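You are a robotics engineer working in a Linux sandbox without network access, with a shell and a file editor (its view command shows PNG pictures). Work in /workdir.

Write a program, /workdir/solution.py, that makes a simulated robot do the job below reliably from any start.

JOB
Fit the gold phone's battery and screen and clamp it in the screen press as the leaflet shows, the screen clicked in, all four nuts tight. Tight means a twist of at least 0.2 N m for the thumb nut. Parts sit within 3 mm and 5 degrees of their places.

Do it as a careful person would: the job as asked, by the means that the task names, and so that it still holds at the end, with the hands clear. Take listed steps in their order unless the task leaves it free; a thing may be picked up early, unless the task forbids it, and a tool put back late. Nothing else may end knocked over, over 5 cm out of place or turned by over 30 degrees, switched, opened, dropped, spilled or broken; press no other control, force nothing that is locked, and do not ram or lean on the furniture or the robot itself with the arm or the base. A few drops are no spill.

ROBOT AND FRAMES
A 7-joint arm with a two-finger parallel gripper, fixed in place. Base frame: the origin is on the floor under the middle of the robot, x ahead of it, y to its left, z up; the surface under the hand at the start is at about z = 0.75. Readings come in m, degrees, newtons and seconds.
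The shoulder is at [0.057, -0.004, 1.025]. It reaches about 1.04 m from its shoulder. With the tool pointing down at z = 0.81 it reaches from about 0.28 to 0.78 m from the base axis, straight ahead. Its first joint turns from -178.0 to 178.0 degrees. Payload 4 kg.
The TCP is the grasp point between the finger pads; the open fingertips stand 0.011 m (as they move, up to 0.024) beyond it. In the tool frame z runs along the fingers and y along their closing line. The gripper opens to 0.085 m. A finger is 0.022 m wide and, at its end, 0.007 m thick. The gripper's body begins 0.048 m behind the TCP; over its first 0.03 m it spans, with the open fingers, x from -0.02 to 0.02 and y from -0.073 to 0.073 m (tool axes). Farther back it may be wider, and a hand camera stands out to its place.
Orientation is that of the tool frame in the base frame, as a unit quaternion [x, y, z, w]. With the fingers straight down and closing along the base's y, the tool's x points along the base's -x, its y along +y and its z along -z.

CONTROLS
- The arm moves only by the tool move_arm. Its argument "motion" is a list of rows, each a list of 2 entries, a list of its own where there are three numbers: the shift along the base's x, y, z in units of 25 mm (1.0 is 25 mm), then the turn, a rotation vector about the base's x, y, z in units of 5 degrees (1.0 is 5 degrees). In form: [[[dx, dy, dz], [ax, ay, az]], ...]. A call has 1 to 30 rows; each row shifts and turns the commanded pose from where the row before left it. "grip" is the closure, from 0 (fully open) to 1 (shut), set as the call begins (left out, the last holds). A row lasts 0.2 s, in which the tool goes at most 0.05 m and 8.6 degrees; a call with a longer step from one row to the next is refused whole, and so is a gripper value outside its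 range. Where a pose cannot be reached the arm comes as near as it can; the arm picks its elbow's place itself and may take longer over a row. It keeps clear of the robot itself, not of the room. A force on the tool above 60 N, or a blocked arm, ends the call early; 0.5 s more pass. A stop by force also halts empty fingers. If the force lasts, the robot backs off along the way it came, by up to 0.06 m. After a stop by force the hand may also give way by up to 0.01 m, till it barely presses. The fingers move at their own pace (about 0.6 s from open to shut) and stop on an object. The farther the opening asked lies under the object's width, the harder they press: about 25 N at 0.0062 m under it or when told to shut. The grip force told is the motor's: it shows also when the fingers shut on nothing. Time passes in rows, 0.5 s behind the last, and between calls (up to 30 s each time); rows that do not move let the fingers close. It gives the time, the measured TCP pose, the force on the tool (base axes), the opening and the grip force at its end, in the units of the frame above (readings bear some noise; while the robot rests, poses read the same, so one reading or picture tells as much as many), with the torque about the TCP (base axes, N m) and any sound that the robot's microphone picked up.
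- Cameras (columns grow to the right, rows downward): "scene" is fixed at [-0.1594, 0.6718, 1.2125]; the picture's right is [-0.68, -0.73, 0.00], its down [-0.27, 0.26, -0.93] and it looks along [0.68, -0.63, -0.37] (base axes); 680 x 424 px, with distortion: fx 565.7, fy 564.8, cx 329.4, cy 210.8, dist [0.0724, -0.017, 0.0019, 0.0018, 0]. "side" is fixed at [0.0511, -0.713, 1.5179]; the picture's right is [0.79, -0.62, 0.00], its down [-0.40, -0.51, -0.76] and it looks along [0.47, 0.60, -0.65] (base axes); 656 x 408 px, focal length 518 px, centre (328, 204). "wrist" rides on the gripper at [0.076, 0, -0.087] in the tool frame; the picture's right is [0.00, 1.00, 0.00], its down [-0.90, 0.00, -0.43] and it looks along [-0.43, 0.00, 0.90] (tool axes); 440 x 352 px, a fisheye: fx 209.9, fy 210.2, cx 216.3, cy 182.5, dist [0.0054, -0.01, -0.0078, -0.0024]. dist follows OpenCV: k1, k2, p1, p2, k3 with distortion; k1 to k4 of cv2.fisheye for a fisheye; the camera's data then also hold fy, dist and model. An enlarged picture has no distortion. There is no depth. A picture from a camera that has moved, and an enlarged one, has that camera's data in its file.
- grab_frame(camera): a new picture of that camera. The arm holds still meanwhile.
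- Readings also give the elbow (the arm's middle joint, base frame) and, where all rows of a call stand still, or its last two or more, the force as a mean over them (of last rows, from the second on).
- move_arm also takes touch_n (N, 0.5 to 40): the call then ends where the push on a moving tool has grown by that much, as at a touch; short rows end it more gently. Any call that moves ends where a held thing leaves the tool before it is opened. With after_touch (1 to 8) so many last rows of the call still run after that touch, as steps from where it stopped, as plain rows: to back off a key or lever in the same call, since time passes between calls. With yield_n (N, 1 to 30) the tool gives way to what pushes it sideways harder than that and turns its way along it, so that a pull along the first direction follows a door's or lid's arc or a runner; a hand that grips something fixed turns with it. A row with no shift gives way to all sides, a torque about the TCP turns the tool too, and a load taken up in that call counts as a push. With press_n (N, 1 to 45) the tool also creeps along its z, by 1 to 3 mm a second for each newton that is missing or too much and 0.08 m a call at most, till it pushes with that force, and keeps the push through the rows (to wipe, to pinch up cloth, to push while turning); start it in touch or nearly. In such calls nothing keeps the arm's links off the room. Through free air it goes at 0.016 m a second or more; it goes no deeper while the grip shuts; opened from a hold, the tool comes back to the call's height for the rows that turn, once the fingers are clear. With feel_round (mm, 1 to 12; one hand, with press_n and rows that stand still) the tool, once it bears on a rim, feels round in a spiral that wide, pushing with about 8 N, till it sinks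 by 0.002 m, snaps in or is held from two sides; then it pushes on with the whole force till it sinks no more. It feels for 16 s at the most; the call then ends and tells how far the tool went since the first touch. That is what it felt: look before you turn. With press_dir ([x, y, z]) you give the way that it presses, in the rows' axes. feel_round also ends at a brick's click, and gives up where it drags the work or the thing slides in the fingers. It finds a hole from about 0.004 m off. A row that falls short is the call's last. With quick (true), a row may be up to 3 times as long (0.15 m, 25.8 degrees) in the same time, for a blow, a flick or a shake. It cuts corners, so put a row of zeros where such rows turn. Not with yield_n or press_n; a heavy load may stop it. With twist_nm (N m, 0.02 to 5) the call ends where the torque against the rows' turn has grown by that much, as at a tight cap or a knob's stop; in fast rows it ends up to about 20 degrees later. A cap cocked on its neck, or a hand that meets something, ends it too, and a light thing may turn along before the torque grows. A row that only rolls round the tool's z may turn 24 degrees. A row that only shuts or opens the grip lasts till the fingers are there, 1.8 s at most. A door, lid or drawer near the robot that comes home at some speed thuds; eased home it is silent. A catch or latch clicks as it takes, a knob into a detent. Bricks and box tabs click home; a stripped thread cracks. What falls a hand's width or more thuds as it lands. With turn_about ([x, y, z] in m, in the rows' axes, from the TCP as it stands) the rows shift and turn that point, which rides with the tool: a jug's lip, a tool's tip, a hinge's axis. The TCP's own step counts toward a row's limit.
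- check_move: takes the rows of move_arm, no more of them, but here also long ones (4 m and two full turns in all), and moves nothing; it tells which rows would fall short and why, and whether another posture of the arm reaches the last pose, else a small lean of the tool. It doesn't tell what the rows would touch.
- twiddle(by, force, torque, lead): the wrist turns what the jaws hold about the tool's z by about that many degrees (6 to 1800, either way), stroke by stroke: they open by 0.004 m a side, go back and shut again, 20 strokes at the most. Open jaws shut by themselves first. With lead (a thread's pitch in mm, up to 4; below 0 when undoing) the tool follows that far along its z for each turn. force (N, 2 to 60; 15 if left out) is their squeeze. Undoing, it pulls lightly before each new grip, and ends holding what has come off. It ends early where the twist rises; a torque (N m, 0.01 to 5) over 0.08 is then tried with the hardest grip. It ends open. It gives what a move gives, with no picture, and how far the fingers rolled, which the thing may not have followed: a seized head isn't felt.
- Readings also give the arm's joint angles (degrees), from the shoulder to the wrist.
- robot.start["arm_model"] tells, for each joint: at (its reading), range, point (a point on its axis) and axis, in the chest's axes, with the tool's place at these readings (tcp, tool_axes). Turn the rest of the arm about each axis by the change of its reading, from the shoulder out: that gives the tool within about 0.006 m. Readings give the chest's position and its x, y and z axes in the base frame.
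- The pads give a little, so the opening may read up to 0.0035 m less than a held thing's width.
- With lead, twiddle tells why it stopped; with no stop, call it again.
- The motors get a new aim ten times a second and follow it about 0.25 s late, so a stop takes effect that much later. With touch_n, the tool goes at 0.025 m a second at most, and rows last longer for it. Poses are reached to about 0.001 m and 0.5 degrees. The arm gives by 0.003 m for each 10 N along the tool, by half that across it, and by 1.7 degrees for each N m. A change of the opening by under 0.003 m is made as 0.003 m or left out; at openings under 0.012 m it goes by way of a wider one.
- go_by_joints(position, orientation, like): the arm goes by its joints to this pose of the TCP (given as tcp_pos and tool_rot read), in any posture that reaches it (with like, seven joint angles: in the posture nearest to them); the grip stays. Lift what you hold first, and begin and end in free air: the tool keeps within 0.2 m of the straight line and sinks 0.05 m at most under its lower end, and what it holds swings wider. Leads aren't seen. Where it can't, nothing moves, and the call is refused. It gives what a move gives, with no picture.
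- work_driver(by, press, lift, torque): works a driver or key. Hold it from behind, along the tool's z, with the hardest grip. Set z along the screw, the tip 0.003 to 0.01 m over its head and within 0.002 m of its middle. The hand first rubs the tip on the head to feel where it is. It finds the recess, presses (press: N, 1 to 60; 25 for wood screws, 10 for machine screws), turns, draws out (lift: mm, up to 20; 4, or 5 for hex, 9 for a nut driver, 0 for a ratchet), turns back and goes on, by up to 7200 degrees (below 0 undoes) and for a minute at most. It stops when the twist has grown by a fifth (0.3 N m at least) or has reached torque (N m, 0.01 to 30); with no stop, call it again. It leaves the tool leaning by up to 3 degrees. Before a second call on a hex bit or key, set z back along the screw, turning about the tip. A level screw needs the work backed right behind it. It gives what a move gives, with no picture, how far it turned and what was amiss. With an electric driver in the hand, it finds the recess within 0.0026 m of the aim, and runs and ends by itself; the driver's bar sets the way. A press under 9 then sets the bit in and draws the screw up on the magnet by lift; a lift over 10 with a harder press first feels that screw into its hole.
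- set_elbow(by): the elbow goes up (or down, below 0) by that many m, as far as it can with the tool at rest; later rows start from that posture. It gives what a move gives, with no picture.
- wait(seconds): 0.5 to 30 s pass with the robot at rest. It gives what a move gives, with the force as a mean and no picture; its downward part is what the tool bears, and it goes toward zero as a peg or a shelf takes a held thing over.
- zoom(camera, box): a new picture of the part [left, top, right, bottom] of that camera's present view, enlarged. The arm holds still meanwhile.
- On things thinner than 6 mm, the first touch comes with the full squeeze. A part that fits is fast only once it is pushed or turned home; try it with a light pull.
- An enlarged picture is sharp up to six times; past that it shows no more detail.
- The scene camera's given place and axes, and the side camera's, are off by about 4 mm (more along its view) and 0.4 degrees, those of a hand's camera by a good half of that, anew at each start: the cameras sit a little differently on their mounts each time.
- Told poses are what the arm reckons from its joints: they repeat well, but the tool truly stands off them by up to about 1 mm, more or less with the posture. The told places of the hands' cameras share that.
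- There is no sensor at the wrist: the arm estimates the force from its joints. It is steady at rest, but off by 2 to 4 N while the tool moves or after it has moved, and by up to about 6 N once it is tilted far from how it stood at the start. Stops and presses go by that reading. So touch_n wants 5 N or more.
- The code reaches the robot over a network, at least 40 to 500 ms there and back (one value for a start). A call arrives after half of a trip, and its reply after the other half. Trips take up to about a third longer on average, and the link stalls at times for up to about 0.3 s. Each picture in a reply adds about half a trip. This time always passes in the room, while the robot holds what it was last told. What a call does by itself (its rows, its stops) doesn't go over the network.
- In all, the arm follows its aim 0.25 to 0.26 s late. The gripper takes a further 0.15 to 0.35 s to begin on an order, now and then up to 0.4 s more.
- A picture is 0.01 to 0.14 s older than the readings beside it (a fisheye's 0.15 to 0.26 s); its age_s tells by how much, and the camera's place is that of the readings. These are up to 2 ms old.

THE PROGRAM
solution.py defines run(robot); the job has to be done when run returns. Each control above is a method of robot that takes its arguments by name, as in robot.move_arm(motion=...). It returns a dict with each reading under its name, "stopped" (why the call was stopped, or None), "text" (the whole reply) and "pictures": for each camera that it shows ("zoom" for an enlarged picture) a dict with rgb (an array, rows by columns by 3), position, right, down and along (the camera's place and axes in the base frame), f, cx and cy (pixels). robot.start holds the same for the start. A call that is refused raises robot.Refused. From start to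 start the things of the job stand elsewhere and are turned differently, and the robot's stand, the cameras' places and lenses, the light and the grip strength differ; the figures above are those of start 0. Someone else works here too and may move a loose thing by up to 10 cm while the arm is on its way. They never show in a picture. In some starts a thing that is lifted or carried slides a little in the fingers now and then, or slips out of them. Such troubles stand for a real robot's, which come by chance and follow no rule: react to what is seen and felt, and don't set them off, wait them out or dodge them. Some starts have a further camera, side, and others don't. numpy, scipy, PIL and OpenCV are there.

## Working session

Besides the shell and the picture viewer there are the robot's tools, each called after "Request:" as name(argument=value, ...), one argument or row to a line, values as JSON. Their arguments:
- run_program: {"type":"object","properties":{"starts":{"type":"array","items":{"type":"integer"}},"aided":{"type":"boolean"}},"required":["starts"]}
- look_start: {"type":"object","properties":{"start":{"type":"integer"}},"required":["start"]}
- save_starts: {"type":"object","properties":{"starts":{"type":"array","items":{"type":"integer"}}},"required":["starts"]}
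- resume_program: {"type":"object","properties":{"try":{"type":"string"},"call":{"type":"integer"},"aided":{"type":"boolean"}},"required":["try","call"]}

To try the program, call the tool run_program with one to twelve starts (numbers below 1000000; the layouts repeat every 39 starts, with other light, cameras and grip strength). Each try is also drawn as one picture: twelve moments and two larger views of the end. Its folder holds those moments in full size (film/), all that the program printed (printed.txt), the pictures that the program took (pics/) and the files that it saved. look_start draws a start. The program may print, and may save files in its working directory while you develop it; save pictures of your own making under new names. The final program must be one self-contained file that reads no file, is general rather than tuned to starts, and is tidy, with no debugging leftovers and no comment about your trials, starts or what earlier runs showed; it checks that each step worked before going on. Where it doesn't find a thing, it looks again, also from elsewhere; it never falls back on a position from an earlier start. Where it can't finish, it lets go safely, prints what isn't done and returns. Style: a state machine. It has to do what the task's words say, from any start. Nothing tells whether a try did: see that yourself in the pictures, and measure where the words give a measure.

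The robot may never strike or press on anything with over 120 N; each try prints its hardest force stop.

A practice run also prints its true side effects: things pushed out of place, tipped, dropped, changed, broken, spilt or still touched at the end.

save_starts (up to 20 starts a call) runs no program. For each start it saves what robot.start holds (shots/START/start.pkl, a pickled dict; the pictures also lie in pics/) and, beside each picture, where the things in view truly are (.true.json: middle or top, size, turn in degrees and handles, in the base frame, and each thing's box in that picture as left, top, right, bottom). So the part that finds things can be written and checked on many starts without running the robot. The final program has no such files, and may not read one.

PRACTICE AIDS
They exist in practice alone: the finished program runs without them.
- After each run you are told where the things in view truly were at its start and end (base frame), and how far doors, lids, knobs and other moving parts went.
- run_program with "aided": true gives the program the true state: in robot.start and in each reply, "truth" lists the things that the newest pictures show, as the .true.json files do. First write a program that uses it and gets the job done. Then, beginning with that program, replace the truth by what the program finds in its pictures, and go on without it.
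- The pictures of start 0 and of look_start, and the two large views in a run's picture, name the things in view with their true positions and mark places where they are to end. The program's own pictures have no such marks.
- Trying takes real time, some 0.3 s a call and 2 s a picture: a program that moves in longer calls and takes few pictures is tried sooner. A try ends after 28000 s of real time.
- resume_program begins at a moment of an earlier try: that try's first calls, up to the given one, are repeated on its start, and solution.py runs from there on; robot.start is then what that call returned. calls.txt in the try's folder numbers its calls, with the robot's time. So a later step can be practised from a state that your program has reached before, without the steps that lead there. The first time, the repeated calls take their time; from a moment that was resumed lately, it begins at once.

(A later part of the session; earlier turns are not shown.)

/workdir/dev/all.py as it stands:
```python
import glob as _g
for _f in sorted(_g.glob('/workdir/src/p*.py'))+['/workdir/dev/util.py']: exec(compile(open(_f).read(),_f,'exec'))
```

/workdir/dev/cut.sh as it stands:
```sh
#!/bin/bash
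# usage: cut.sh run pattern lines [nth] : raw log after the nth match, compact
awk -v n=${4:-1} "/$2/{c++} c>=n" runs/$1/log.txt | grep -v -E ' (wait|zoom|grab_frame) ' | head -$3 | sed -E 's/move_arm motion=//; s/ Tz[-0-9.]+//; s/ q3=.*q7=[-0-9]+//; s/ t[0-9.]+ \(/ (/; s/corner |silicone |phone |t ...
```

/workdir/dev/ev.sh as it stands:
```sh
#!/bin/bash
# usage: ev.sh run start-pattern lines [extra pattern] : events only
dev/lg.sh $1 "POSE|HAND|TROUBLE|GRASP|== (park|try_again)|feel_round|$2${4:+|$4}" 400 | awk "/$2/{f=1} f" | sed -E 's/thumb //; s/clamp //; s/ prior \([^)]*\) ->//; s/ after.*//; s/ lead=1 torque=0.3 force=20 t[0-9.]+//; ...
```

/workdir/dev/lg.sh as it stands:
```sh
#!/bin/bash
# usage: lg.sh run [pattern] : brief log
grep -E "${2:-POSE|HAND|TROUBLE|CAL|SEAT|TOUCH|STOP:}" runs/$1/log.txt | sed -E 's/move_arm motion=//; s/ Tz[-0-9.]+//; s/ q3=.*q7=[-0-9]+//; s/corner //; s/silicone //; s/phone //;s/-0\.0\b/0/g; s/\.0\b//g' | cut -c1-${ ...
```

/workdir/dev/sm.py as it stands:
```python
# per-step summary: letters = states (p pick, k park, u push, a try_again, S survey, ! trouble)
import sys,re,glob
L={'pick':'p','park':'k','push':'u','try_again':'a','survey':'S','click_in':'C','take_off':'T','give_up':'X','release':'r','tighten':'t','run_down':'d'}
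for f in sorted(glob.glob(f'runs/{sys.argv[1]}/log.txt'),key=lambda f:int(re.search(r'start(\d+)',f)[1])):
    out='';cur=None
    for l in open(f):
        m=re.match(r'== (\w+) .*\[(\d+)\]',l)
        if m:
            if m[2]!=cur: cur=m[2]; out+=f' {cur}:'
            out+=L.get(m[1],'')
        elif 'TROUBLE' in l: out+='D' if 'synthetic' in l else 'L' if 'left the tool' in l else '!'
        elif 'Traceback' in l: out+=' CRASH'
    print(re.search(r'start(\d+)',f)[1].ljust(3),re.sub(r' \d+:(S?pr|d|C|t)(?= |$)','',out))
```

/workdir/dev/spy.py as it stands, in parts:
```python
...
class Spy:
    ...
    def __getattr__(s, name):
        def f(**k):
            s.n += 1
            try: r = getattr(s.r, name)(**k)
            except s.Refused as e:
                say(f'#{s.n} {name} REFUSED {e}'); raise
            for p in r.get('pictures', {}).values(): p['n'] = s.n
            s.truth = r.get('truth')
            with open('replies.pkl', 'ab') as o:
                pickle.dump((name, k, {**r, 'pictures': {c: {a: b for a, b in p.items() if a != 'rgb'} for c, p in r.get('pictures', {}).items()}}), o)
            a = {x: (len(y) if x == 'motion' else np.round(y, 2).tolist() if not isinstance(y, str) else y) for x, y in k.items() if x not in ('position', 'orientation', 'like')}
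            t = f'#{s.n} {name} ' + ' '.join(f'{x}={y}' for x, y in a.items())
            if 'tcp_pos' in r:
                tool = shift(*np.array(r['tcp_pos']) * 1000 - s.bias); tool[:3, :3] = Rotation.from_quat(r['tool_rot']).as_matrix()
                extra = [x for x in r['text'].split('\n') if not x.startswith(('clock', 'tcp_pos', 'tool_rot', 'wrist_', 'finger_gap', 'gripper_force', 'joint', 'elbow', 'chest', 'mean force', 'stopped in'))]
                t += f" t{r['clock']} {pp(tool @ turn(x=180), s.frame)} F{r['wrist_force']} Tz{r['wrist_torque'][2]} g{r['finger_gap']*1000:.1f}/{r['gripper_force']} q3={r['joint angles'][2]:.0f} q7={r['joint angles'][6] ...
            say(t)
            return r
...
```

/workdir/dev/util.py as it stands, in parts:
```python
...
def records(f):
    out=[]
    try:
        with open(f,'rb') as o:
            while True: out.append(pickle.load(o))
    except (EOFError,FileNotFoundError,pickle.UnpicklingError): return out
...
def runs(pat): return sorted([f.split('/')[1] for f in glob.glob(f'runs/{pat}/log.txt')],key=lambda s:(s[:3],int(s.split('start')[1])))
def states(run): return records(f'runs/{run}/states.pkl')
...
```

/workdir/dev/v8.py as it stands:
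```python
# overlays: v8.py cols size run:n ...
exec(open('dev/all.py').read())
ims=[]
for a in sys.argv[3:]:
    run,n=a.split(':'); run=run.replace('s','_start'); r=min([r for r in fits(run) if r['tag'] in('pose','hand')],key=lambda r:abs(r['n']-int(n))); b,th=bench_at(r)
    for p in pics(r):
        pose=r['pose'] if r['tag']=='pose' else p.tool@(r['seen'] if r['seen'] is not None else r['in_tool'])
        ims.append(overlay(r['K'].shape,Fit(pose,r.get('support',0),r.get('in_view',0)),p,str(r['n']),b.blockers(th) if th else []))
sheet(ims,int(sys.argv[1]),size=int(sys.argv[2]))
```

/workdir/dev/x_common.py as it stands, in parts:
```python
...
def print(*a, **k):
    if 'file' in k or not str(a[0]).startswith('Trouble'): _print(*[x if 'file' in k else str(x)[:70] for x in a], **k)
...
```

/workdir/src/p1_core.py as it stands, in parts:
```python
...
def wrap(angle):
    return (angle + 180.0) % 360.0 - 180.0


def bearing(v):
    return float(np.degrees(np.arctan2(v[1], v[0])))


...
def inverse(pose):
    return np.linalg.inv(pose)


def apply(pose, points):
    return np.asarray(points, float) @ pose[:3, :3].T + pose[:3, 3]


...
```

Request:
run_program(
  starts=[1,3,10,11,4,6,12,13,15,16,17,19],
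  aided=true,
)

```text
start 1: the program ran to its end; ended at 958 s after 516 calls; force stops 0; side effects: none; picture: runs/022_start1/film.png
truly, at the start (base frame, m): corner stop middle [0.49, 0.227, 0.765], turned 0.0 degrees; corner stop middle [0.444, 0.02, 0.762], turned -25.0 degrees; corner stop middle [0.621, -0.055, 0.762], turned 43.0 degrees; corner stop middle [0.344, 0.092, 0.765], turned -101.0 degrees; silicone pad middle [0.456, 0.135, 0.763], turned -90.0 degrees; phone body middle [0.544, 0.135, 0.765], turned -90.0 degrees; slim battery middle [0.626, 0.135, 0.763], turned -90.0 degrees; rubber cushion middle [0.472, -0.28, 0.764], turned -90.0 degrees; pressure plate middle [0.56, -0.28, 0.765], turned -90.0 degrees; clamp bar middle [0.408, -0.078, 0.756], turned 161.0 degrees; clamp bar middle [0.623, -0.401, 0.759], turned -111.0 degrees; phone screen middle [0.386, -0.28, 0.762], turned -90.0 degrees; thumb nut middle [0.575, 0.237, 0.761], turned 114.0 degrees; thumb nut middle [0.347, 0.022, 0.758], turned 164.0 degrees; thumb nut middle [0.615, 0.018, 0.758], turned -150.0 degrees; thumb nut middle [0.539, 0.039, 0.758], turned -171.0 degrees
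truly, at the end (base frame, m): corner stop middle [0.506, -0.134, 0.776], turned 0.0 degrees; corner stop middle [0.561, -0.135, 0.776], turned 90.0 degrees; corner stop middle [0.561, -0.016, 0.776], turned -174.0 degrees; corner stop middle [0.506, -0.015, 0.776], turned -84.0 degrees; silicone pad middle [0.53, -0.053, 0.787], turned -83.0 degrees; phone body middle [0.544, 0.135, 0.765], turned -90.0 degrees; slim battery middle [0.626, 0.135, 0.763], turned -90.0 degrees; rubber cushion middle [0.472, -0.28, 0.764], turned -90.0 degrees; pressure plate middle [0.56, -0.28, 0.765], turned -90.0 degrees; clamp bar middle [0.408, -0.078, 0.756], turned 161.0 degrees; clamp bar middle [0.623, -0.401, 0.759], turned -111.0 degrees; phone screen middle [0.386, -0.28, 0.762], turned -90.0 degrees; thumb nut middle [0.575, 0.237, 0.761], turned 114.0 degrees; thumb nut middle [0.347, 0.022, 0.758], turned 164.0 degrees; thumb nut middle [0.615, 0.018, 0.758], turned -150.0 degrees; thumb nut middle [0.539, 0.039, 0.758], turned -171.0 degrees
Not done: fit silicone pad, fit phone body, fit battery, fit screen, c

start 3: the program ran to its end; ended at 2241 s after 1370 calls; force stops 0; side effects: none; picture: runs/022_start3/film.png
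truly, at the start (base frame, m): corner stop middle [0.437, -0.146, 0.762], turned -137.0 degrees; corner stop middle [0.393, -0.024, 0.765], turned 11.0 degrees; corner stop middle [0.477, -0.21, 0.762], turned -59.0 degrees; corner stop middle [0.401, -0.236, 0.762], turned -89.0 degrees; silicone pad middle [0.495, 0.039, 0.763], turned -89.0 degrees; phone body middle [0.583, 0.04, 0.765], turned -89.0 degrees; slim battery middle [0.665, 0.041, 0.763], turned -89.0 degrees; rubber cushion middle [0.522, -0.38, 0.764], turned -90.0 degrees; pressure plate middle [0.61, -0.38, 0.765], turned -90.0 degrees; clamp bar middle [0.489, -0.538, 0.758], turned 165.0 degrees; clamp bar middle [0.685, -0.526, 0.759], turned -142.0 degrees; phone screen middle [0.436, -0.38, 0.762], turned -90.0 degrees; thumb nut middle [0.688, -0.106, 0.758], turned -4.0 degrees; thumb nut middle [0.415, -0.073, 0.758], turned 74.0 degrees; thumb nut middle [0.682, 0.175, 0.761], turned -72.0 degrees; thumb nut middle [0.578, -0.062, 0.758], turned 0.0 degrees
truly, at the end (base frame, m): corner stop middle [0.611, -0.234, 0.776], turned 90.0 degrees; corner stop middle [0.555, -0.115, 0.776], turned -90.0 degrees; corner stop middle [0.611, -0.115, 0.776], turned -180.0 degrees; corner stop middle [0.556, -0.234, 0.776], turned 0.0 degrees; silicone pad middle [0.583, -0.175, 0.766], turned -90.0 degrees; phone body middle [0.583, -0.174, 0.773], turned -90.0 degrees; slim battery middle [0.576, -0.182, 0.773], turned -90.0 degrees; rubber cushion middle [0.583, -0.175, 0.781], turned -90.0 degrees; pressure plate middle [0.584, -0.174, 0.788], turned 90.0 degrees; clamp bar middle [0.448, -0.168, 0.759], turned -145.0 degrees; clamp bar middle [0.583, -0.147, 0.798], turned -90.0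 degrees; phone screen middle [0.583, -0.174, 0.776], turned -90.0 degrees; thumb nut middle [0.688, -0.106, 0.758], turned -4.0 degrees; thumb nut middle [0.415, -0.073, 0.758], turned 74.0 degrees; thumb nut middle [0.682, 0.175, 0.761], turned -72.0 degrees; thumb nut middle [0.578, -0.062, 0.758], turned 0.0 degrees
Not done: fit clamp bar, fit thumb nut, run down thumb nut, fit thumb

start 10: the program ran to its end; ended at 1095 s after 783 calls; force stops 0; side effects: none; picture: runs/022_start10/film.png
truly, at the start (base frame, m): corner stop middle [0.459, -0.132, 0.762], turned 47.0 degrees; corner stop middle [0.653, -0.096, 0.765], turned -1.0 degrees; corner stop middle [0.773, 0.04, 0.762], turned -32.0 degrees; corner stop middle [0.382, 0.102, 0.764], turned 59.0 degrees; silicone pad middle [0.506, -0.015, 0.763], turned -90.0 degrees; phone body middle [0.594, -0.015, 0.765], turned -90.0 degrees; slim battery middle [0.676, -0.015, 0.763], turned -90.0 degrees; rubber cushion middle [0.504, -0.439, 0.764], turned -90.0 degrees; pressure plate middle [0.592, -0.439, 0.765], turned -90.0 degrees; clamp bar middle [0.664, -0.447, 0.759], turned 168.0 degrees; clamp bar middle [0.647, -0.582, 0.759], turned 101.0 degrees; phone screen middle [0.418, -0.439, 0.762], turned -90.0 degrees; thumb nut middle [0.423, -0.202, 0.758], turned -5.0 degrees; thumb nut middle [0.408, -0.001, 0.761], turned 4.0 degrees; thumb nut middle [0.699, 0.058, 0.761], turned 83.0 degrees; thumb nut middle [0.665, 0.135, 0.761], turned -69.0 degrees
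truly, at the end (base frame, m): corner stop middle [0.611, -0.284, 0.776], turned 90.0 degrees; corner stop middle [0.611, -0.165, 0.776], turned -180.0 degrees; corner stop middle [0.555, -0.165, 0.776], turned -90.0 degrees; corner stop middle [0.555, -0.284, 0.776], turned 1.0 degrees; silicone pad middle [0.582, -0.225, 0.766], turned -90.0 degrees; phone body middle [0.438, -0.259, 0.754], turned -120.0 degrees; slim battery middle [0.451, -0.248, 0.757], turned -127.0 degrees; rubber cushion middle [0.504, -0.439, 0.764], turned -90.0 degrees; pressure plate middle [0.592, -0.439, 0.765], turned -90.0 degrees; clamp bar middle [0.664, -0.447, 0.759], turned 168.0 degrees; clamp bar middle [0.647, -0.582, 0.759], turned 101.0 degrees; phone screen middle [0.418, -0.439, 0.762], turned -90.0 degrees; thumb nut middle [0.422, -0.202, 0.758], turned -5.0 degrees; thumb nut middle [0.408, -0.001, 0.761], turned 4.0 degrees; thumb nut middle [0.699, 0.058, 0.761], turned 83.0 degrees; thumb nut middle [0.665, 0.135, 0.761], turned -69.0 degrees
Not done: fit battery, fit screen, click in screen, fit cushion, fit p

start 11: the program ran to its end; ended at 2746 s after 1744 calls; force stops 0; side effects: none; picture: runs/022_start11/film.png
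truly, at the start (base frame, m): corner stop middle [0.265, 0.362, 0.765], turned -92.0 degrees; corner stop middle [0.585, 0.339, 0.762], turned -128.0 degrees; corner stop middle [0.508, 0.158, 0.762], turned 90.0 degrees; corner stop middle [0.67, 0.295, 0.762], turned 9.0 degrees; silicone pad middle [0.39, 0.313, 0.763], turned -46.0 degrees; phone body middle [0.453, 0.374, 0.765], turned -46.0 degrees; slim battery middle [0.512, 0.431, 0.763], turned -46.0 degrees; rubber cushion middle [0.709, 0.03, 0.764], turned -45.0 degrees; pressure plate middle [0.771, 0.092, 0.765], turned -45.0 degrees; clamp bar middle [0.784, -0.136, 0.758], turned -25.0 degrees; clamp bar middle [0.914, 0.11, 0.759], turned -59.0 degrees; phone screen middle [0.648, -0.031, 0.762], turned -45.0 degrees; thumb nut middle [0.389, 0.207, 0.761], turned 152.0 degrees; thumb nut middle [0.328, 0.297, 0.761], turned -41.0 degrees; thumb nut middle [0.356, 0.468, 0.761], turned -75.0 degrees; thumb nut middle [0.521, 0.534, 0.758], turned 85.0 degrees
truly, at the end (base frame, m): corner stop middle [0.629, 0.156, 0.776], turned 45.0 degrees; corner stop middle [0.584, 0.279, 0.776], turned -135.0 degrees; corner stop middle [0.545, 0.24, 0.776], turned -45.0 degrees; corner stop middle [0.668, 0.195, 0.776], turned 135.0 degrees; silicone pad middle [0.607, 0.218, 0.766], turned -45.0 degrees; phone body middle [0.606, 0.218, 0.773], turned -45.0 degrees; slim battery middle [0.607, 0.207, 0.772], turned -45.0 degrees; rubber cushion middle [0.607, 0.218, 0.78], turned 135.0 degrees; pressure plate middle [0.607, 0.218, 0.788], turned -45.0 degrees; clamp bar middle [0.627, 0.198, 0.798], turned -45.0 degrees; clamp bar middle [0.587, 0.238, 0.798], turned 136.0 degrees; phone screen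 middle [0.606, 0.218, 0.776], turned -46.0 degrees; thumb nut middle [0.66, 0.232, 0.817], turned -176.0 degrees; thumb nut middle [0.593, 0.164, 0.817], turned -37.0 degrees; thumb nut middle [0.553, 0.204, 0.817], turned 115.0 degrees; thumb nut middle [0.621, 0.272, 0.817], turned 36.0 degrees
The phone is assembled and clamped, and all four nuts are tight.

start 4: the program ran to its end; ended at 1051 s after 697 calls; force stops 0; side effects: none; picture: runs/022_start4/film.png
truly, at the start (base frame, m): corner stop middle [0.372, 0.265, 0.762], turned -76.0 degrees; corner stop middle [0.392, 0.015, 0.762], turned -10.0 degrees; corner stop middle [0.461, -0.147, 0.762], turned 122.0 degrees; corner stop middle [0.398, -0.125, 0.762], turned 152.0 degrees; silicone pad middle [0.506, 0.135, 0.763], turned -90.0 degrees; phone body middle [0.594, 0.135, 0.765], turned -90.0 degrees; slim battery middle [0.676, 0.135, 0.763], turned -90.0 degrees; rubber cushion middle [0.519, -0.285, 0.764], turned -91.0 degrees; pressure plate middle [0.607, -0.286, 0.765], turned -91.0 degrees; clamp bar middle [0.502, -0.42, 0.759], turned 27.0 degrees; clamp bar middle [0.678, -0.448, 0.758], turned 152.0 degrees; phone screen middle [0.433, -0.283, 0.762], turned -91.0 degrees; thumb nut middle [0.384, 0.168, 0.758], turned -59.0 degrees; thumb nut middle [0.437, -0.049, 0.758], turned 78.0 degrees; thumb nut middle [0.464, 0.272, 0.761], turned 74.0 degrees; thumb nut middle [0.708, 0.211, 0.761], turned -36.0 degrees
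truly, at the end (base frame, m): corner stop middle [0.556, -0.135, 0.776], turned 0.0 degrees; corner stop middle [0.556, -0.015, 0.776], turned -89.0 degrees; corner stop middle [0.611, -0.015, 0.776], turned 180.0 degrees; corner stop middle [0.611, -0.134, 0.776], turned 90.0 degrees; silicone pad middle [0.583, -0.074, 0.766], turned -90.0 degrees; phone body middle [0.583, -0.074, 0.773], turned -90.0 degrees; slim battery middle [0.576, -0.082, 0.772], turned -90.0 degrees; rubber cushion middle [0.584, -0.074, 0.78], turned -90.0 degrees; pressure plate middle [0.583, -0.075, 0.788], turned 90.0 degrees; clamp bar middle [0.583, -0.047, 0.798], turned 90.0 degrees; clamp bar middle [0.584, -0.103, 0.798], turned 90.0 degrees; phone screen middle [0.583, -0.074, 0.776], turned -90.0 degrees; thumb nut middle [0.384, 0.168, 0.758], turned -59.0 degrees; thumb nut middle [0.631, -0.047, 0.817], turned -79.0 degrees; thumb nut middle [0.464, 0.272, 0.761], turned 74.0 degrees; thumb nut middle [0.708, 0.211, 0.761], turned -36.0 degrees

start 6: the program ran to its end; ended at 1274 s after 854 calls; force stops 0; side effects: none; picture: runs/022_start6/film.png
truly, at the start (base frame, m): corner stop middle [0.51, 0.065, 0.762], turned 142.0 degrees; corner stop middle [0.808, 0.325, 0.765], turned 80.0 degrees; corner stop middle [0.732, 0.298, 0.765], turned -12.0 degrees; corner stop middle [0.544, -0.013, 0.762], turned 64.0 degrees; silicone pad middle [0.606, 0.185, 0.763], turned -90.0 degrees; phone body middle [0.694, 0.185, 0.765], turned -90.0 degrees; slim battery middle [0.776, 0.185, 0.763], turned -90.0 degrees; rubber cushion middle [0.615, -0.232, 0.764], turned -91.0 degrees; pressure plate middle [0.703, -0.233, 0.765], turned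 -91.0 degrees; clamp bar middle [0.534, -0.343, 0.759], turned 68.0 degrees; clamp bar middle [0.784, -0.361, 0.759], turned 142.0 degrees; phone screen middle [0.529, -0.231, 0.762], turned -91.0 degrees; thumb nut middle [0.468, 0.286, 0.758], turned 73.0 degrees; thumb nut middle [0.769, 0.096, 0.761], turned -38.0 degrees; thumb nut middle [0.562, 0.061, 0.758], turned -24.0 degrees; thumb nut middle [0.54, 0.131, 0.761], turned -157.0 degrees
truly, at the end (base frame, m): corner stop middle [0.711, -0.084, 0.776], turned 90.0 degrees; corner stop middle [0.655, -0.084, 0.776], turned 0.0 degrees; corner stop middle [0.655, 0.035, 0.776], turned -90.0 degrees; corner stop middle [0.711, 0.035, 0.776], turned -179.0 degrees; silicone pad middle [0.684, -0.025, 0.766], turned -90.0 degrees; phone body middle [0.684, -0.025, 0.773], turned -90.0 degrees; slim battery middle [0.677, -0.033, 0.772], turned -90.0 degrees; rubber cushion middle [0.683, -0.025, 0.78], turned -90.0 degrees; pressure plate middle [0.683, -0.025, 0.788], turned 90.0 degrees; clamp bar middle [0.683, 0.003, 0.798], turned 90.0 degrees; clamp bar middle [0.684, -0.053, 0.798], turned -90.0 degrees; phone screen middle [0.684, -0.025, 0.776], turned -90.0 degrees; thumb nut middle [0.468, 0.286, 0.758], turned 73.0 degrees; thumb nut middle [0.731, 0.003, 0.817], turned -163.0 degrees; thumb nut middle [0.562, 0.061, 0.758], turned -24.0 degrees; thumb nut middle [0.54, 0.131, 0.761], turned -157.0 degrees

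start 12: the program ran to its end; ended at 2994 s after 1260 calls; force stops 0; side effects: none; picture: runs/022_start12/film.png
truly, at the start (base frame, m): corner stop middle [0.67, 0.084, 0.765], turned -173.0 degrees; corner stop middle [0.54, -0.15, 0.762], turned 30.0 degrees; corner stop middle [0.426, 0.089, 0.762], turned -57.0 degrees; corner stop middle [0.501, -0.288, 0.762], turned 147.0 degrees; silicone pad middle [0.556, -0.015, 0.763], turned -90.0 degrees; phone body middle [0.644, -0.015, 0.765], turned -90.0 degrees; slim battery middle [0.726, -0.015, 0.763], turned -90.0 degrees; rubber cushion middle [0.566, -0.434, 0.764], turned -89.0 degrees; pressure plate middle [0.654, -0.433, 0.765], turned -89.0 degrees; clamp bar middle [0.59, -0.577, 0.759], turned 151.0 degrees; clamp bar middle [0.719, -0.604, 0.758], turned 149.0 degrees; phone screen middle [0.48, -0.436, 0.762], turned -89.0 degrees; thumb nut middle [0.438, -0.206, 0.758], turned 19.0 degrees; thumb nut middle [0.725, 0.136, 0.758], turned 6.0 degrees; thumb nut middle [0.706, -0.102, 0.759], turned 112.0 degrees; thumb nut middle [0.485, 0.134, 0.761], turned -22.0 degrees
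truly, at the end (base frame, m): corner stop middle [0.605, -0.165, 0.776], turned -90.0 degrees; corner stop middle [0.661, -0.165, 0.776], turned 180.0 degrees; corner stop middle [0.606, -0.284, 0.776], turned 0.0 degrees; corner stop middle [0.661, -0.284, 0.776], turned 90.0 degrees; silicone pad middle [0.634, -0.224, 0.766], turned -90.0 degrees; phone body middle [0.633, -0.224, 0.772], turned -90.0 degrees; slim battery middle [0.626, -0.232, 0.772], turned -90.0 degrees; rubber cushion middle [0.633, -0.225, 0.779], turned -90.0 degrees; pressure plate middle [0.633, -0.225, 0.787], turned 90.0 degrees; clamp bar middle [0.633, -0.196, 0.797], turned 90.0 degrees; clamp bar middle [0.634, -0.253, 0.797], turned 90.0 degrees; phone screen middle [0.633, -0.224, 0.775], turned -90.0 degrees; thumb nut middle [0.681, -0.253, 0.811], turned 67.0 degrees; thumb nut middle [0.585, -0.253, 0.811], turned 121.0 degrees; thumb nut middle [0.681, -0.197, 0.811], turned 53.0 degrees; thumb nut middle [0.585, -0.197, 0.811], turned 94.0 degrees
The phone is assembled and clamped, and all four nuts are tight.

start 13: the program ran to its end; ended at 2327 s after 1047 calls; force stops 0; side effects: none; picture: runs/022_start13/film.png
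truly, at the start (base frame, m): corner stop middle [0.48, 0.166, 0.765], turned 8.0 degrees; corner stop middle [0.428, 0.302, 0.763], turned 36.0 degrees; corner stop middle [0.494, -0.016, 0.762], turned 162.0 degrees; corner stop middle [0.728, -0.002, 0.762], turned -168.0 degrees; silicone pad middle [0.556, 0.185, 0.763], turned -90.0 degrees; phone body middle [0.644, 0.185, 0.765], turned -90.0 degrees; slim battery middle [0.726, 0.185, 0.763], turned -90.0 degrees; rubber cushion middle [0.554, -0.22, 0.764], turned -90.0 degrees; pressure plate middle [0.642, -0.221, 0.765], turned -90.0 degrees; clamp bar middle [0.629, -0.384, 0.758], turned -142.0 degrees; clamp bar middle [0.756, -0.336, 0.759], turned -56.0 degrees; phone screen middle [0.468, -0.219, 0.762], turned -90.0 degrees; thumb nut middle [0.536, 0.341, 0.758], turned 126.0 degrees; thumb nut middle [0.862, 0.247, 0.758], turned 79.0 degrees; thumb nut middle [0.644, 0.094, 0.758], turned -6.0 degrees; thumb nut middle [0.752, 0.288, 0.761], turned -121.0 degrees
truly, at the end (base frame, m): corner stop middle [0.605, 0.034, 0.776], turned -92.0 degrees; corner stop middle [0.605, -0.085, 0.776], turned -1.0 degrees; corner stop middle [0.661, -0.085, 0.776], turned 89.0 degrees; corner stop middle [0.661, 0.034, 0.776], turned -180.0 degrees; silicone pad middle [0.633, -0.025, 0.765], turned -90.0 degrees; phone body middle [0.633, -0.025, 0.771], turned -90.0 degrees; slim battery middle [0.627, -0.033, 0.771], turned -90.0 degrees; rubber cushion middle [0.632, -0.025, 0.779], turned -90.0 degrees; pressure plate middle [0.633, -0.025, 0.787], turned 90.0 degrees; clamp bar middle [0.634, -0.053, 0.797], turned -90.0 degrees; clamp bar middle [0.633, 0.003, 0.797], turned -90.0 degrees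; phone screen middle [0.633, -0.025, 0.775], turned -90.0 degrees; thumb nut middle [0.585, 0.003, 0.811], turned 85.0 degrees; thumb nut middle [0.585, -0.053, 0.811], turned -147.0 degrees; thumb nut middle [0.681, 0.003, 0.811], turned 113.0 degrees; thumb nut middle [0.681, -0.053, 0.811], turned 164.0 degrees
The phone is assembled and clamped, and all four nuts are tight.

start 15: the program ran to its end; ended at 2320 s after 1102 calls; force stops 0; side effects: none; picture: runs/022_start15/film.png
truly, at the start (base frame, m): corner stop middle [0.418, 0.156, 0.765], turned 94.0 degrees; corner stop middle [0.489, 0.187, 0.764], turned 107.0 degrees; corner stop middle [0.578, 0.171, 0.765], turned -90.0 degrees; corner stop middle [0.438, 0.088, 0.765], turned -165.0 degrees; silicone pad middle [0.506, 0.035, 0.763], turned -90.0 degrees; phone body middle [0.594, 0.035, 0.765], turned -90.0 degrees; slim battery middle [0.676, 0.035, 0.763], turned -90.0 degrees; rubber cushion middle [0.522, -0.38, 0.764], turned -90.0 degrees; pressure plate middle [0.61, -0.38, 0.765], turned -90.0 degrees; clamp bar middle [0.449, -0.22, 0.756], turned 52.0 degrees; clamp bar middle [0.686, -0.428, 0.759], turned -14.0 degrees; phone screen middle [0.436, -0.38, 0.762], turned -90.0 degrees; thumb nut middle [0.437, -0.115, 0.758], turned -20.0 degrees; thumb nut middle [0.377, -0.042, 0.758], turned -7.0 degrees; thumb nut middle [0.368, 0.131, 0.758], turned 91.0 degrees; thumb nut middle [0.484, 0.132, 0.761], turned -26.0 degrees
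truly, at the end (base frame, m): corner stop middle [0.555, -0.115, 0.776], turned -90.0 degrees; corner stop middle [0.556, -0.235, 0.776], turned -1.0 degrees; corner stop middle [0.611, -0.234, 0.776], turned 90.0 degrees; corner stop middle [0.61, -0.115, 0.776], turned 177.0 degrees; silicone pad middle [0.583, -0.175, 0.765], turned -90.0 degrees; phone body middle [0.583, -0.175, 0.772], turned -89.0 degrees; slim battery middle [0.576, -0.184, 0.771], turned -90.0 degrees; rubber cushion middle [0.583, -0.175, 0.779], turned -89.0 degrees; pressure plate middle [0.583, -0.174, 0.787], turned 91.0 degrees; clamp bar middle [0.583, -0.147, 0.797], turned 90.0 degrees; clamp bar middle [0.583, -0.203, 0.797], turned 90.0 degrees; phone screen middle [0.583, -0.175, 0.775], turned -90.0 degrees; thumb nut middle [0.631, -0.147, 0.811], turned -162.0 degrees; thumb nut middle [0.631, -0.203, 0.811], turned -175.0 degrees; thumb nut middle [0.535, -0.203, 0.811], turned 64.0 degrees; thumb nut middle [0.535, -0.147, 0.811], turned -68.0 degrees
The phone is assembled and clamped, and all four nuts are tight.

start 16: the program ran to its end; ended at 2622 s after 1072 calls; force stops 0; side effects: none; picture: runs/022_start16/film.png
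truly, at the start (base frame, m): corner stop middle [0.322, 0.036, 0.762], turned 85.0 degrees; corner stop middle [0.377, -0.002, 0.765], turned -88.0 degrees; corner stop middle [0.401, -0.173, 0.762], turned -83.0 degrees; corner stop middle [0.43, -0.123, 0.762], turned -29.0 degrees; silicone pad middle [0.456, 0.035, 0.763], turned -90.0 degrees; phone body middle [0.544, 0.035, 0.765], turned -90.0 degrees; slim battery middle [0.626, 0.035, 0.763], turned -90.0 degrees; rubber cushion middle [0.455, -0.383, 0.764], turned -91.0 degrees; pressure plate middle [0.543, -0.384, 0.765], turned -91.0 degrees; clamp bar middle [0.469, -0.508, 0.759], turned -79.0 degrees; clamp bar middle [0.627, -0.212, 0.756], turned 2.0 degrees; phone screen middle [0.369, -0.383, 0.762], turned -91.0 degrees; thumb nut middle [0.349, 0.087, 0.761], turned -91.0 degrees; thumb nut middle [0.324, 0.19, 0.758], turned -100.0 degrees; thumb nut middle [0.638, 0.14, 0.761], turned -110.0 degrees; thumb nut middle [0.728, 0.094, 0.758], turned -27.0 degrees
truly, at the end (base frame, m): corner stop middle [0.506, -0.235, 0.776], turned -2.0 degrees; corner stop middle [0.506, -0.115, 0.776], turned -90.0 degrees; corner stop middle [0.561, -0.234, 0.776], turned 90.0 degrees; corner stop middle [0.561, -0.115, 0.776], turned -180.0 degrees; silicone pad middle [0.533, -0.174, 0.766], turned -90.0 degrees; phone body middle [0.533, -0.175, 0.772], turned -90.0 degrees; slim battery middle [0.527, -0.183, 0.772], turned -90.0 degrees; rubber cushion middle [0.533, -0.175, 0.779], turned -89.0 degrees; pressure plate middle [0.534, -0.175, 0.787], turned 90.0 degrees; clamp bar middle [0.533, -0.203, 0.797], turned 90.0 degrees; clamp bar middle [0.533, -0.146, 0.797], turned 90.0 degrees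; phone screen middle [0.533, -0.175, 0.775], turned -89.0 degrees; thumb nut middle [0.485, -0.147, 0.811], turned -172.0 degrees; thumb nut middle [0.485, -0.203, 0.811], turned 103.0 degrees; thumb nut middle [0.581, -0.203, 0.811], turned 105.0 degrees; thumb nut middle [0.581, -0.147, 0.811], turned 166.0 degrees
The phone is assembled and clamped, and all four nuts are tight.

start 17: the program ran to its end; ended at 2406 s after 950 calls; force stops 0; side effects: none; picture: runs/022_start17/film.png
truly, at the start (base frame, m): corner stop middle [0.435, 0.168, 0.764], turned -82.0 degrees; corner stop middle [0.423, -0.163, 0.762], turned 122.0 degrees; corner stop middle [0.532, -0.143, 0.762], turned -154.0 degrees; corner stop middle [0.481, -0.243, 0.762], turned -74.0 degrees; silicone pad middle [0.556, 0.035, 0.763], turned -90.0 degrees; phone body middle [0.644, 0.035, 0.765], turned -90.0 degrees; slim battery middle [0.726, 0.035, 0.763], turned -90.0 degrees; rubber cushion middle [0.572, -0.38, 0.764], turned -90.0 degrees; pressure plate middle [0.66, -0.38, 0.765], turned -90.0 degrees; clamp bar middle [0.549, -0.539, 0.758], turned -9.0 degrees; clamp bar middle [0.753, -0.493, 0.759], turned -147.0 degrees; phone screen middle [0.486, -0.38, 0.762], turned -90.0 degrees; thumb nut middle [0.488, -0.092, 0.758], turned 61.0 degrees; thumb nut middle [0.478, -0.177, 0.758], turned -110.0 degrees; thumb nut middle [0.737, -0.086, 0.758], turned 150.0 degrees; thumb nut middle [0.45, 0.081, 0.761], turned -34.0 degrees
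truly, at the end (base frame, m): corner stop middle [0.605, -0.234, 0.776], turned 0.0 degrees; corner stop middle [0.605, -0.115, 0.776], turned -92.0 degrees; corner stop middle [0.661, -0.115, 0.776], turned -179.0 degrees; corner stop middle [0.661, -0.234, 0.776], turned 89.0 degrees; silicone pad middle [0.633, -0.175, 0.765], turned -90.0 degrees; phone body middle [0.633, -0.175, 0.772], turned -90.0 degrees; slim battery middle [0.626, -0.183, 0.771], turned -90.0 degrees; rubber cushion middle [0.633, -0.175, 0.779], turned -89.0 degrees; pressure plate middle [0.633, -0.175, 0.787], turned -90.0 degrees; clamp bar middle [0.633, -0.203, 0.797], turned 90.0 degrees; clamp bar middle [0.633, -0.146, 0.797], turned 90.0 degrees; phone screen middle [0.633, -0.175, 0.775], turned -89.0 degrees; thumb nut middle [0.585, -0.147, 0.811], turned 127.0 degrees; thumb nut middle [0.681, -0.203, 0.811], turned 143.0 degrees; thumb nut middle [0.681, -0.147, 0.811], turned -95.0 degrees; thumb nut middle [0.585, -0.203, 0.811], turned -145.0 degrees
The phone is assembled and clamped, and all four nuts are tight.

start 19: the program ran to its end; ended at 2439 s after 1183 calls; force stops 0; side effects: none; picture: runs/022_start19/film.png
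truly, at the start (base frame, m): corner stop middle [0.449, 0.305, 0.762], turned -15.0 degrees; corner stop middle [0.549, 0.239, 0.765], turned 64.0 degrees; corner stop middle [0.458, -0.018, 0.762], turned -49.0 degrees; corner stop middle [0.49, 0.13, 0.765], turned 73.0 degrees; silicone pad middle [0.556, 0.135, 0.763], turned -90.0 degrees; phone body middle [0.644, 0.135, 0.765], turned -90.0 degrees; slim battery middle [0.726, 0.135, 0.763], turned -90.0 degrees; rubber cushion middle [0.569, -0.269, 0.764], turned -89.0 degrees; pressure plate middle [0.657, -0.267, 0.765], turned -89.0 degrees; clamp bar middle [0.687, -0.443, 0.756], turned -90.0 degrees; clamp bar middle [0.512, -0.403, 0.759], turned 119.0 degrees; phone screen middle [0.483, -0.271, 0.762], turned -89.0 degrees; thumb nut middle [0.614, 0.246, 0.761], turned -120.0 degrees; thumb nut middle [0.526, -0.026, 0.758], turned 28.0 degrees; thumb nut middle [0.843, 0.196, 0.758], turned -97.0 degrees; thumb nut middle [0.421, 0.229, 0.758], turned -148.0 degrees
truly, at the end (base frame, m): corner stop middle [0.605, -0.134, 0.776], turned 0.0 degrees; corner stop middle [0.605, -0.015, 0.776], turned -89.0 degrees; corner stop middle [0.661, -0.015, 0.776], turned -180.0 degrees; corner stop middle [0.661, -0.134, 0.776], turned 91.0 degrees; silicone pad middle [0.633, -0.075, 0.766], turned -90.0 degrees; phone body middle [0.633, -0.075, 0.772], turned -90.0 degrees; slim battery middle [0.626, -0.083, 0.772], turned -90.0 degrees; rubber cushion middle [0.633, -0.074, 0.78], turned -90.0 degrees; pressure plate middle [0.633, -0.075, 0.787], turned -90.0 degrees; clamp bar middle [0.633, -0.103, 0.798], turned -90.0 degrees; clamp bar middle [0.633, -0.046, 0.797], turned 90.0 degrees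; phone screen middle [0.633, -0.075, 0.775], turned -90.0 degrees; thumb nut middle [0.585, -0.047, 0.811], turned -132.0 degrees; thumb nut middle [0.681, -0.047, 0.811], turned -11.0 degrees; thumb nut middle [0.681, -0.103, 0.811], turned -8.0 degrees; thumb nut middle [0.585, -0.103, 0.812], turned -123.0 degrees
The phone is assembled and clamped, and all four nuts are tight.
```

```bash
cd /workdir && export OMP_NUM_THREADS=1; rm -rf src_old5; cp -r src src_old5; python dev/sm.py '022*' | cut -c1-330; python - <<'X'
exec(open('dev/all.py').read())
for run in runs('022*'):
    R=records(f'runs/{run}/replies.pkl'); Q=np.array([r['joint angles'] for n,k,r in R if 'joint angles' in r])
    print(run[9:],np.abs(Q).max(0).round().astype(int),Q[:,1].min().round(),sum('out of reach' in r.get('text','') and n=='move_arm' for n,k,r in R),end='; ')
X
```

```text
1    4:pDuuuuuuuuuuuuuuuuuX
3    4:pDpD 5:pD 6:pkpDpD!Spkpr 7:pDpDpr 9:pDpDpr 10:pDpkpDpr 11:pkpDpDpkprpr 12:pDp!!Sp!p!!Sp!!Su!SpkpD!SX
4    5:pkpkpr 12:pkpr
6    3:pkpr 6:pkpkpkprp! 12:pkpr 13:pkpr
10   1:pLpr 2:pkpr 3:pLpr 4:pDp!pDpr 5:pDpDpar 6:pDp!pkp!p!p!p!uupLpLX
11   2:!Spr 4:pD 5:pDpDpr 6:pDp!pk!pDpkpkpr 7:pDpDpr 9:pDpkpDpr 10:pDpDprpr 11:pkpD 12:pkpDpDpkpr 13:pD!S!Spr 15:pkpkpkpDpkpr 17:pD!SpLpr 19:pD!Spkpr
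12   0:Spkpr 6:prp! 11:!Spkprpr 12:pkpr 13:pLpkpr 15:!Spr 17:pkpr 19:pLpkpr
13   11:!Spkprpr 15:pkpr 19:pkpr
15   3:pL!Spkpkpr 12:pkpr
16   11:pkpr 12:pLpkpLpr 13:pkpr
17   5:pLpr 11:pkpr
19   4:pLp!p!p!paaaa!kpr 5:par 7:pLpkpr 15:pkpr
1 [ 56  54  39 139  38  88 152] -3.0 0; 3 [ 95  76  59 128  59  88 156] -3.0 0; 4 [111  80  74 131  70  95 166] -3.0 0; 6 [ 75  79  71 132  74  90 162] -3.0 0; 10 [ 67  70  61 132  54  90 162] -3.0 0; 11 [ 79  80  63 134  57 101 142] -3.0 0; 12 [ 67  84  64 134  64 108 166] -3.0 0; 13 [ 73  84  62 133  49  84 172] -3.0 0; 15 [ 63  74  69 130  70  95 171] -3.0 0; 16 [ 58  70  70 140  54  84 169] -3.0 0; 17 [ 55  73  63 133  52  87 170] -3.0 0; 19 [ 51  78  64 132  50  86 174] -3.0 0; 
```

```bash
cd /workdir && export OMP_NUM_THREADS=1; echo "-- 19"; dev/ev.sh 022_start19 'POSE pad' 36 | cut -c1-110; echo "-- 1"; dev/ev.sh 022_start1 'synthetic' 12; W=130 dev/cut.sh 022_start1 '== push' 9 2
```

```text
-- 19
  POSE pad (210.2 76.3 -2.5|0 0 0.1) 0.96 1.00
  GRASP (0 0 20.6|0 0 0) w58/72 c17 F
!! TROUBLE in carry a move was : the held thing left the tool
  POSE pad (-3.6 -0.3 12.6|0.4 12 0.3) 0.88 0.93
  GRASP (0 0 20.6|0 0 180) w58/72 c21 F
!! TROUBLE in pick the pad is not in the fingers
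  POSE pad (-4.2 1 12.6|-1.5 11.6 0.2) 0.87 0.91
  GRASP (0 0 20.6|0 0 0) w58/72 c23 F
!! TROUBLE in pick the pad is not in the fingers
  POSE pad (-4.4 -1.1 13.1|1.1 11.6 -0.4) 0.81 0.94
  GRASP (0 0 20.6|0 0 180) w58/72 c19 F
!! TROUBLE in pick the pad is not in the fingers
  POSE pad (-4.1 1.3 12.3|0.4 11.4 0.4) 0.93 0.90
  GRASP (-1.9 0 21.6|0 -6 0) w58/72 c42 F
  HAND pad (0.1 0 0|0 0 0.2)
== try_again fit pad [4]
  HAND pad (0 0 0|0 0 0.1)
== try_again fit pad [4]
  HAND pad (0 0 0|0 0 0)
== try_again fit pad [4]
  HAND pad (0 0 0|0 0 0)
== try_again fit pad [4]
!! TROUBLE in try_again the pad does not go into its place
== park fit pad [4]
  HAND pad (-0.1 0 0|0 0 0)
  POSE pad (210.6 75.7 -2.4|0 0 0.1) 0.95 1.00
  GRASP (0 0 20.6|0 0 180) w58/72 c20 F
  HAND pad (-0.1 0 0|0 0 0)
  POSE pad (0 0.1 0.6|0 0 0.3) 0.93 0.73
  POSE body (210 -11.8 -2.1|0 0 0.1) 0.86 1.00
  GRASP (0 0 20.9|0 0 180) w58/72 c13 F
  HAND body (1.1 0 0|0 0 0.1)
== try_again fit body [5]
  HAND body (-0.7 0 0|0 0 0)
  POSE body (0 -0.2 5.9|0 0 -0.2) 0.85 0.87
  POSE battery (209.6 -93.7 -2.5|0 0 0.1) 0.87 1.00
-- 1
!! TROUBLE in carry synthetic drop
  POSE pad (60.4 11.8 22|-44.7 1.3 174.1) 0.89 1.00
  GRASP None
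  POSE pad (59.7 11.8 22.1|-44.9 1.3 175.1) 0.87 0.89
  GRASP None
  POSE pad (59.5 11.6 22.2|-45 1.4 175.6) 0.82 0.88
  GRASP None
  POSE pad (18.4 5.4 21.8|-47.5 -0.1 -174.3) 0.77 0.95
  GRASP None
  POSE pad (10.3 3.5 22.2|-42.6 1.7 -171.2) 0.93 0.97
  GRASP None
  POSE pad (9.9 4.1 21.6|-39.2 2.7 -171) 0.90 0.97
== push fit pad [4]
#286 1 grip=1 (66.1 -12.2 101.6|0.3 0 178.5) F[1.8,1.4,1.2] g0/28.8  
#287 4 (51.6 49.8 101.2|0.3 20.1 -180) F[1.9,0.9,0.5] g0/28.9  
#288 8 touch_n=7 (51.6 49.8 65.2|0 20 180) F[2.3,1.7,2.7] g0/29.1  
#289 4 touch_n=6 (51.6 49.8 60.7|0.1 20.1 -180) F[2.4,1,3] g0/29.5  
#290 7 touch_n=8 (51.1 42.3 61.5|0 20 179.9) F[1.1,0.5,4.7] g0/29.2 STOP: 5: TOUCH 
#291 4 (42.6 42.4 94.1|0.1 20.1 -180) F[2.6,0.5,0.9] g0/29.1  
== inspect fit pad [4]
#292 1 grip=0 (42.6 42.5 93.8|0.1 20.1 -180) F[2.6,0.6,1] g85.3/0  
```

```bash
cd /workdir && export OMP_NUM_THREADS=1; W=125 dev/cut.sh 022_start19 '== pick fit silicone' 7 2;  W=125 dev/cut.sh 022_start19 '== pick fit silicone' 26 5 | grep -v -E '^#[0-9]+ 4 '; W=125 dev/cut.sh 022_start19 '== insert fit phone' 22 1 | grep -v -E '^#[0-9]+ 4 '; grep -n 'POSE silicone' -B1 runs/022_start19/log.txt | grep -o '#[0-9]*' | tr '\n' ' '; grep -n 'POSE silicone' -B1 runs/022_start1/log.txt | grep -o '#[0-9]*' | tr '\n' ' '
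```

```text
== pick fit pad [4]
#269 1 grip=0.15 (-3.4 10.3 78.8|0.2 0.1 -128) F[0.2,-1.7,-0.5] g72.5/0.1  
#270 12 (9.7 -0.9 73|-0.5 -12 -179.7) F[1.7,0,2.1] g72.5/0  
#274 9 touch_n=8 (0.7 -0.7 32.5|-0.7 -12 -179.6) F[-0.7,1.2,1] g72/0  
#277 1 grip=0.42 (1.6 -2.3 37.2|-0.5 -11.9 -179.7) F[0.2,1.7,8.1] g49.7/0.8  
!! TROUBLE in pick the pad is not in the fingers
== recover fit pad [4]
== pick fit pad [4]
#331 1 grip=0.15 (-8.6 2 90.3|-0.1 0 -68) F[-0.7,-0.3,-0.7] g72.5/0.1  
#332 11 (1.9 1 75.9|0.4 5.2 0.4) F[0.5,-1.6,1.5] g72.5/0.1  
#336 9 touch_n=8 (-2.1 0.3 33.3|0.3 5.2 0.3) F[0.1,1.5,0.9] g72.5/0.1  
#338 1 grip=0.42 (-2 0.3 33.5|0.3 5.2 0.3) F[0.6,1.3,0.5] g58.1/42.8  
== carry fit pad [4]
#340 3 (-2.4 -0.3 82.4|0 -5.8 0) F[0,-0.3,-0.7] g58.1/43.2  
  HAND pad (0.1 0 0|0 0 0.2)
== insert fit pad [4]
  SEAT (-2.1 0 21|0 -6 -0.2)
#356 19 touch_n=6 (-2.6 0.4 45|0 -6.5 0) F[0,-0.6,1] g58.1/43.4 STOP: 7: TOUCH 
== try_again fit pad [4]
== carry fit pad [4]
#358 2 (-1.9 -0.4 82.7|-0.2 -5.8 -0.5) F[0.2,0.3,-1.7] g58.1/43.1  
  HAND pad (0 0 0|0 0 0.1)
== insert fit pad [4]
  SEAT (-2.1 0.1 21|0 -6 -0.3)
== insert fit body [5]
  SEAT (-0.4 0 25.5|0 0 179.9)
#490 16 touch_n=6 (-0.7 -0.3 43.2|0.2 -0.4 -179.9) F[-0.3,-1.4,1.1] g58.1/43.1 STOP: 8: TOUCH 
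== try_again fit body [5]
== carry fit body [5]
#492 2 (-0.6 -0.5 82.1|-0.2 -0.1 179.5) F[0.8,0.9,0.2] g58.1/42.9  
  HAND body (-0.7 0 0|0 0 0)
== insert fit body [5]
  SEAT (0.3 0 25.5|0 0 179.9)
#499 16 touch_n=6 (0.4 -0.7 26.1|-0.3 0.2 180) F[-0.1,0.1,1.7] g58.1/43  
== release fit body [5]
#500 1 grip=0.25 (0.3 -0.3 26|-0.3 0.2 179.5) F[-0.4,-0.1,-0.8] g64.1/0.1  
#501 5 (0.2 -0.4 89.8|-0.3 0.2 179.5) F[0.6,0.8,-0.1] g64.1/0.1  
== inspect fit body [5]
#502 1 grip=0 (0.3 0 89.4|-0.4 0.1 179.5) F[0.6,1.6,-0.6] g84.7/0.1  
#244 #268 #289 #310 #330 #423 #452 #247 #270 #285 #300 #315 #330 #343 #357 #372 #386 #401 #415 #428 #442 #456 #470 #485 #500 #515 
```

```bash
cd /workdir && export OMP_NUM_THREADS=1; cat > dev/tt.py <<'X'
# truth of named things at given call numbers, in the press frame: tt.py run 'name,name' n...
exec(open('dev/all.py').read())
run=sys.argv[1].replace('s','_start'); R=records(f'runs/{run}/replies.pkl'); P=states(run)[-1]['press']; y0=bearing(P[:3,0])
for n in map(int,sys.argv[3:]):
    r=R[n-1][2]; T=r.get('truth') or []; T=T['things'] if isinstance(T,dict) else T
    print(n,R[n-1][0],'T',r.get('wrist_torque') and (np.array(r['wrist_torque'])@P[:3,:3]).round(2),' '.join(f"{t['name'][-4:]}{apply(inverse(P),np.array(t['centre'])*1000).round(1)}y{wrap(t['yaw']-y0):.0f}t{t['tilt']}" for t in T if 'centre' in t and any(k in t['name'] for k in sys.argv[2].split(','))).replace('  ',' '))
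X
python dev/tt.py 022s19 pad,stop 343 355 356 361 | cut -c1-260; python dev/tt.py 022s19 body 489 490 495 499 510| cut -c1-260; rm -f pics/a.png; python dev/v8.py 4 300 022s19:330 022s19:343 022s19:361 022s1:270 022s1:401
```

```text
343 zoom T None stop[-59.2 28.  12. ]y-91t0 stop[59.8 28.6 12. ]y174t0 stop[ 59.6 -27.4 12. ]y96t0 stop[-58.4 -27.  12. ]y-0t0 pad[ 0.7 -0.2 64. ]y180t0
355 wait T [-0.09  0.06 -0.03] stop[-59.2 28.  12. ]y-91t0 stop[59.8 28.6 12. ]y174t0 stop[ 59.6 -27.4 12. ]y96t0 stop[-58.4 -27.  12. ]y-0t0 pad[ 0.7 0.8 31. ]y180t0
356 move_arm T [ 0.04 -0.27  0.12] stop[-59.2 28.  12. ]y-91t0 stop[59.8 28.6 12. ]y174t0 stop[ 59.6 -27.4 12. ]y96t0 stop[-58.4 -27.  12. ]y-0t0 pad[ 0.7 0.8 26. ]y180t0
361 zoom T None stop[-59.2 28.  12. ]y-91t0 stop[59.8 28.6 12. ]y174t0 stop[ 59.6 -27.4 12. ]y96t0 stop[-58.4 -27.  12. ]y-0t0 pad[ 0.7 -0.2 64. ]y180t1
489 wait T [-0.49 -0.01  0.09] body[-0.3 0.8 32. ]y180t0
490 move_arm T [-0.2  -0.21  0.02] body[-0.3 -0.2 26. ]y180t1
495 zoom T None body[-0.3 -0.2 65. ]y180t1
499 move_arm T [-0.21 -0.29 -0.01] body[ 0.7 -0.2 9. ]y180t1
510 zoom T None body[0.7 0.8 9. ]y180t0
```

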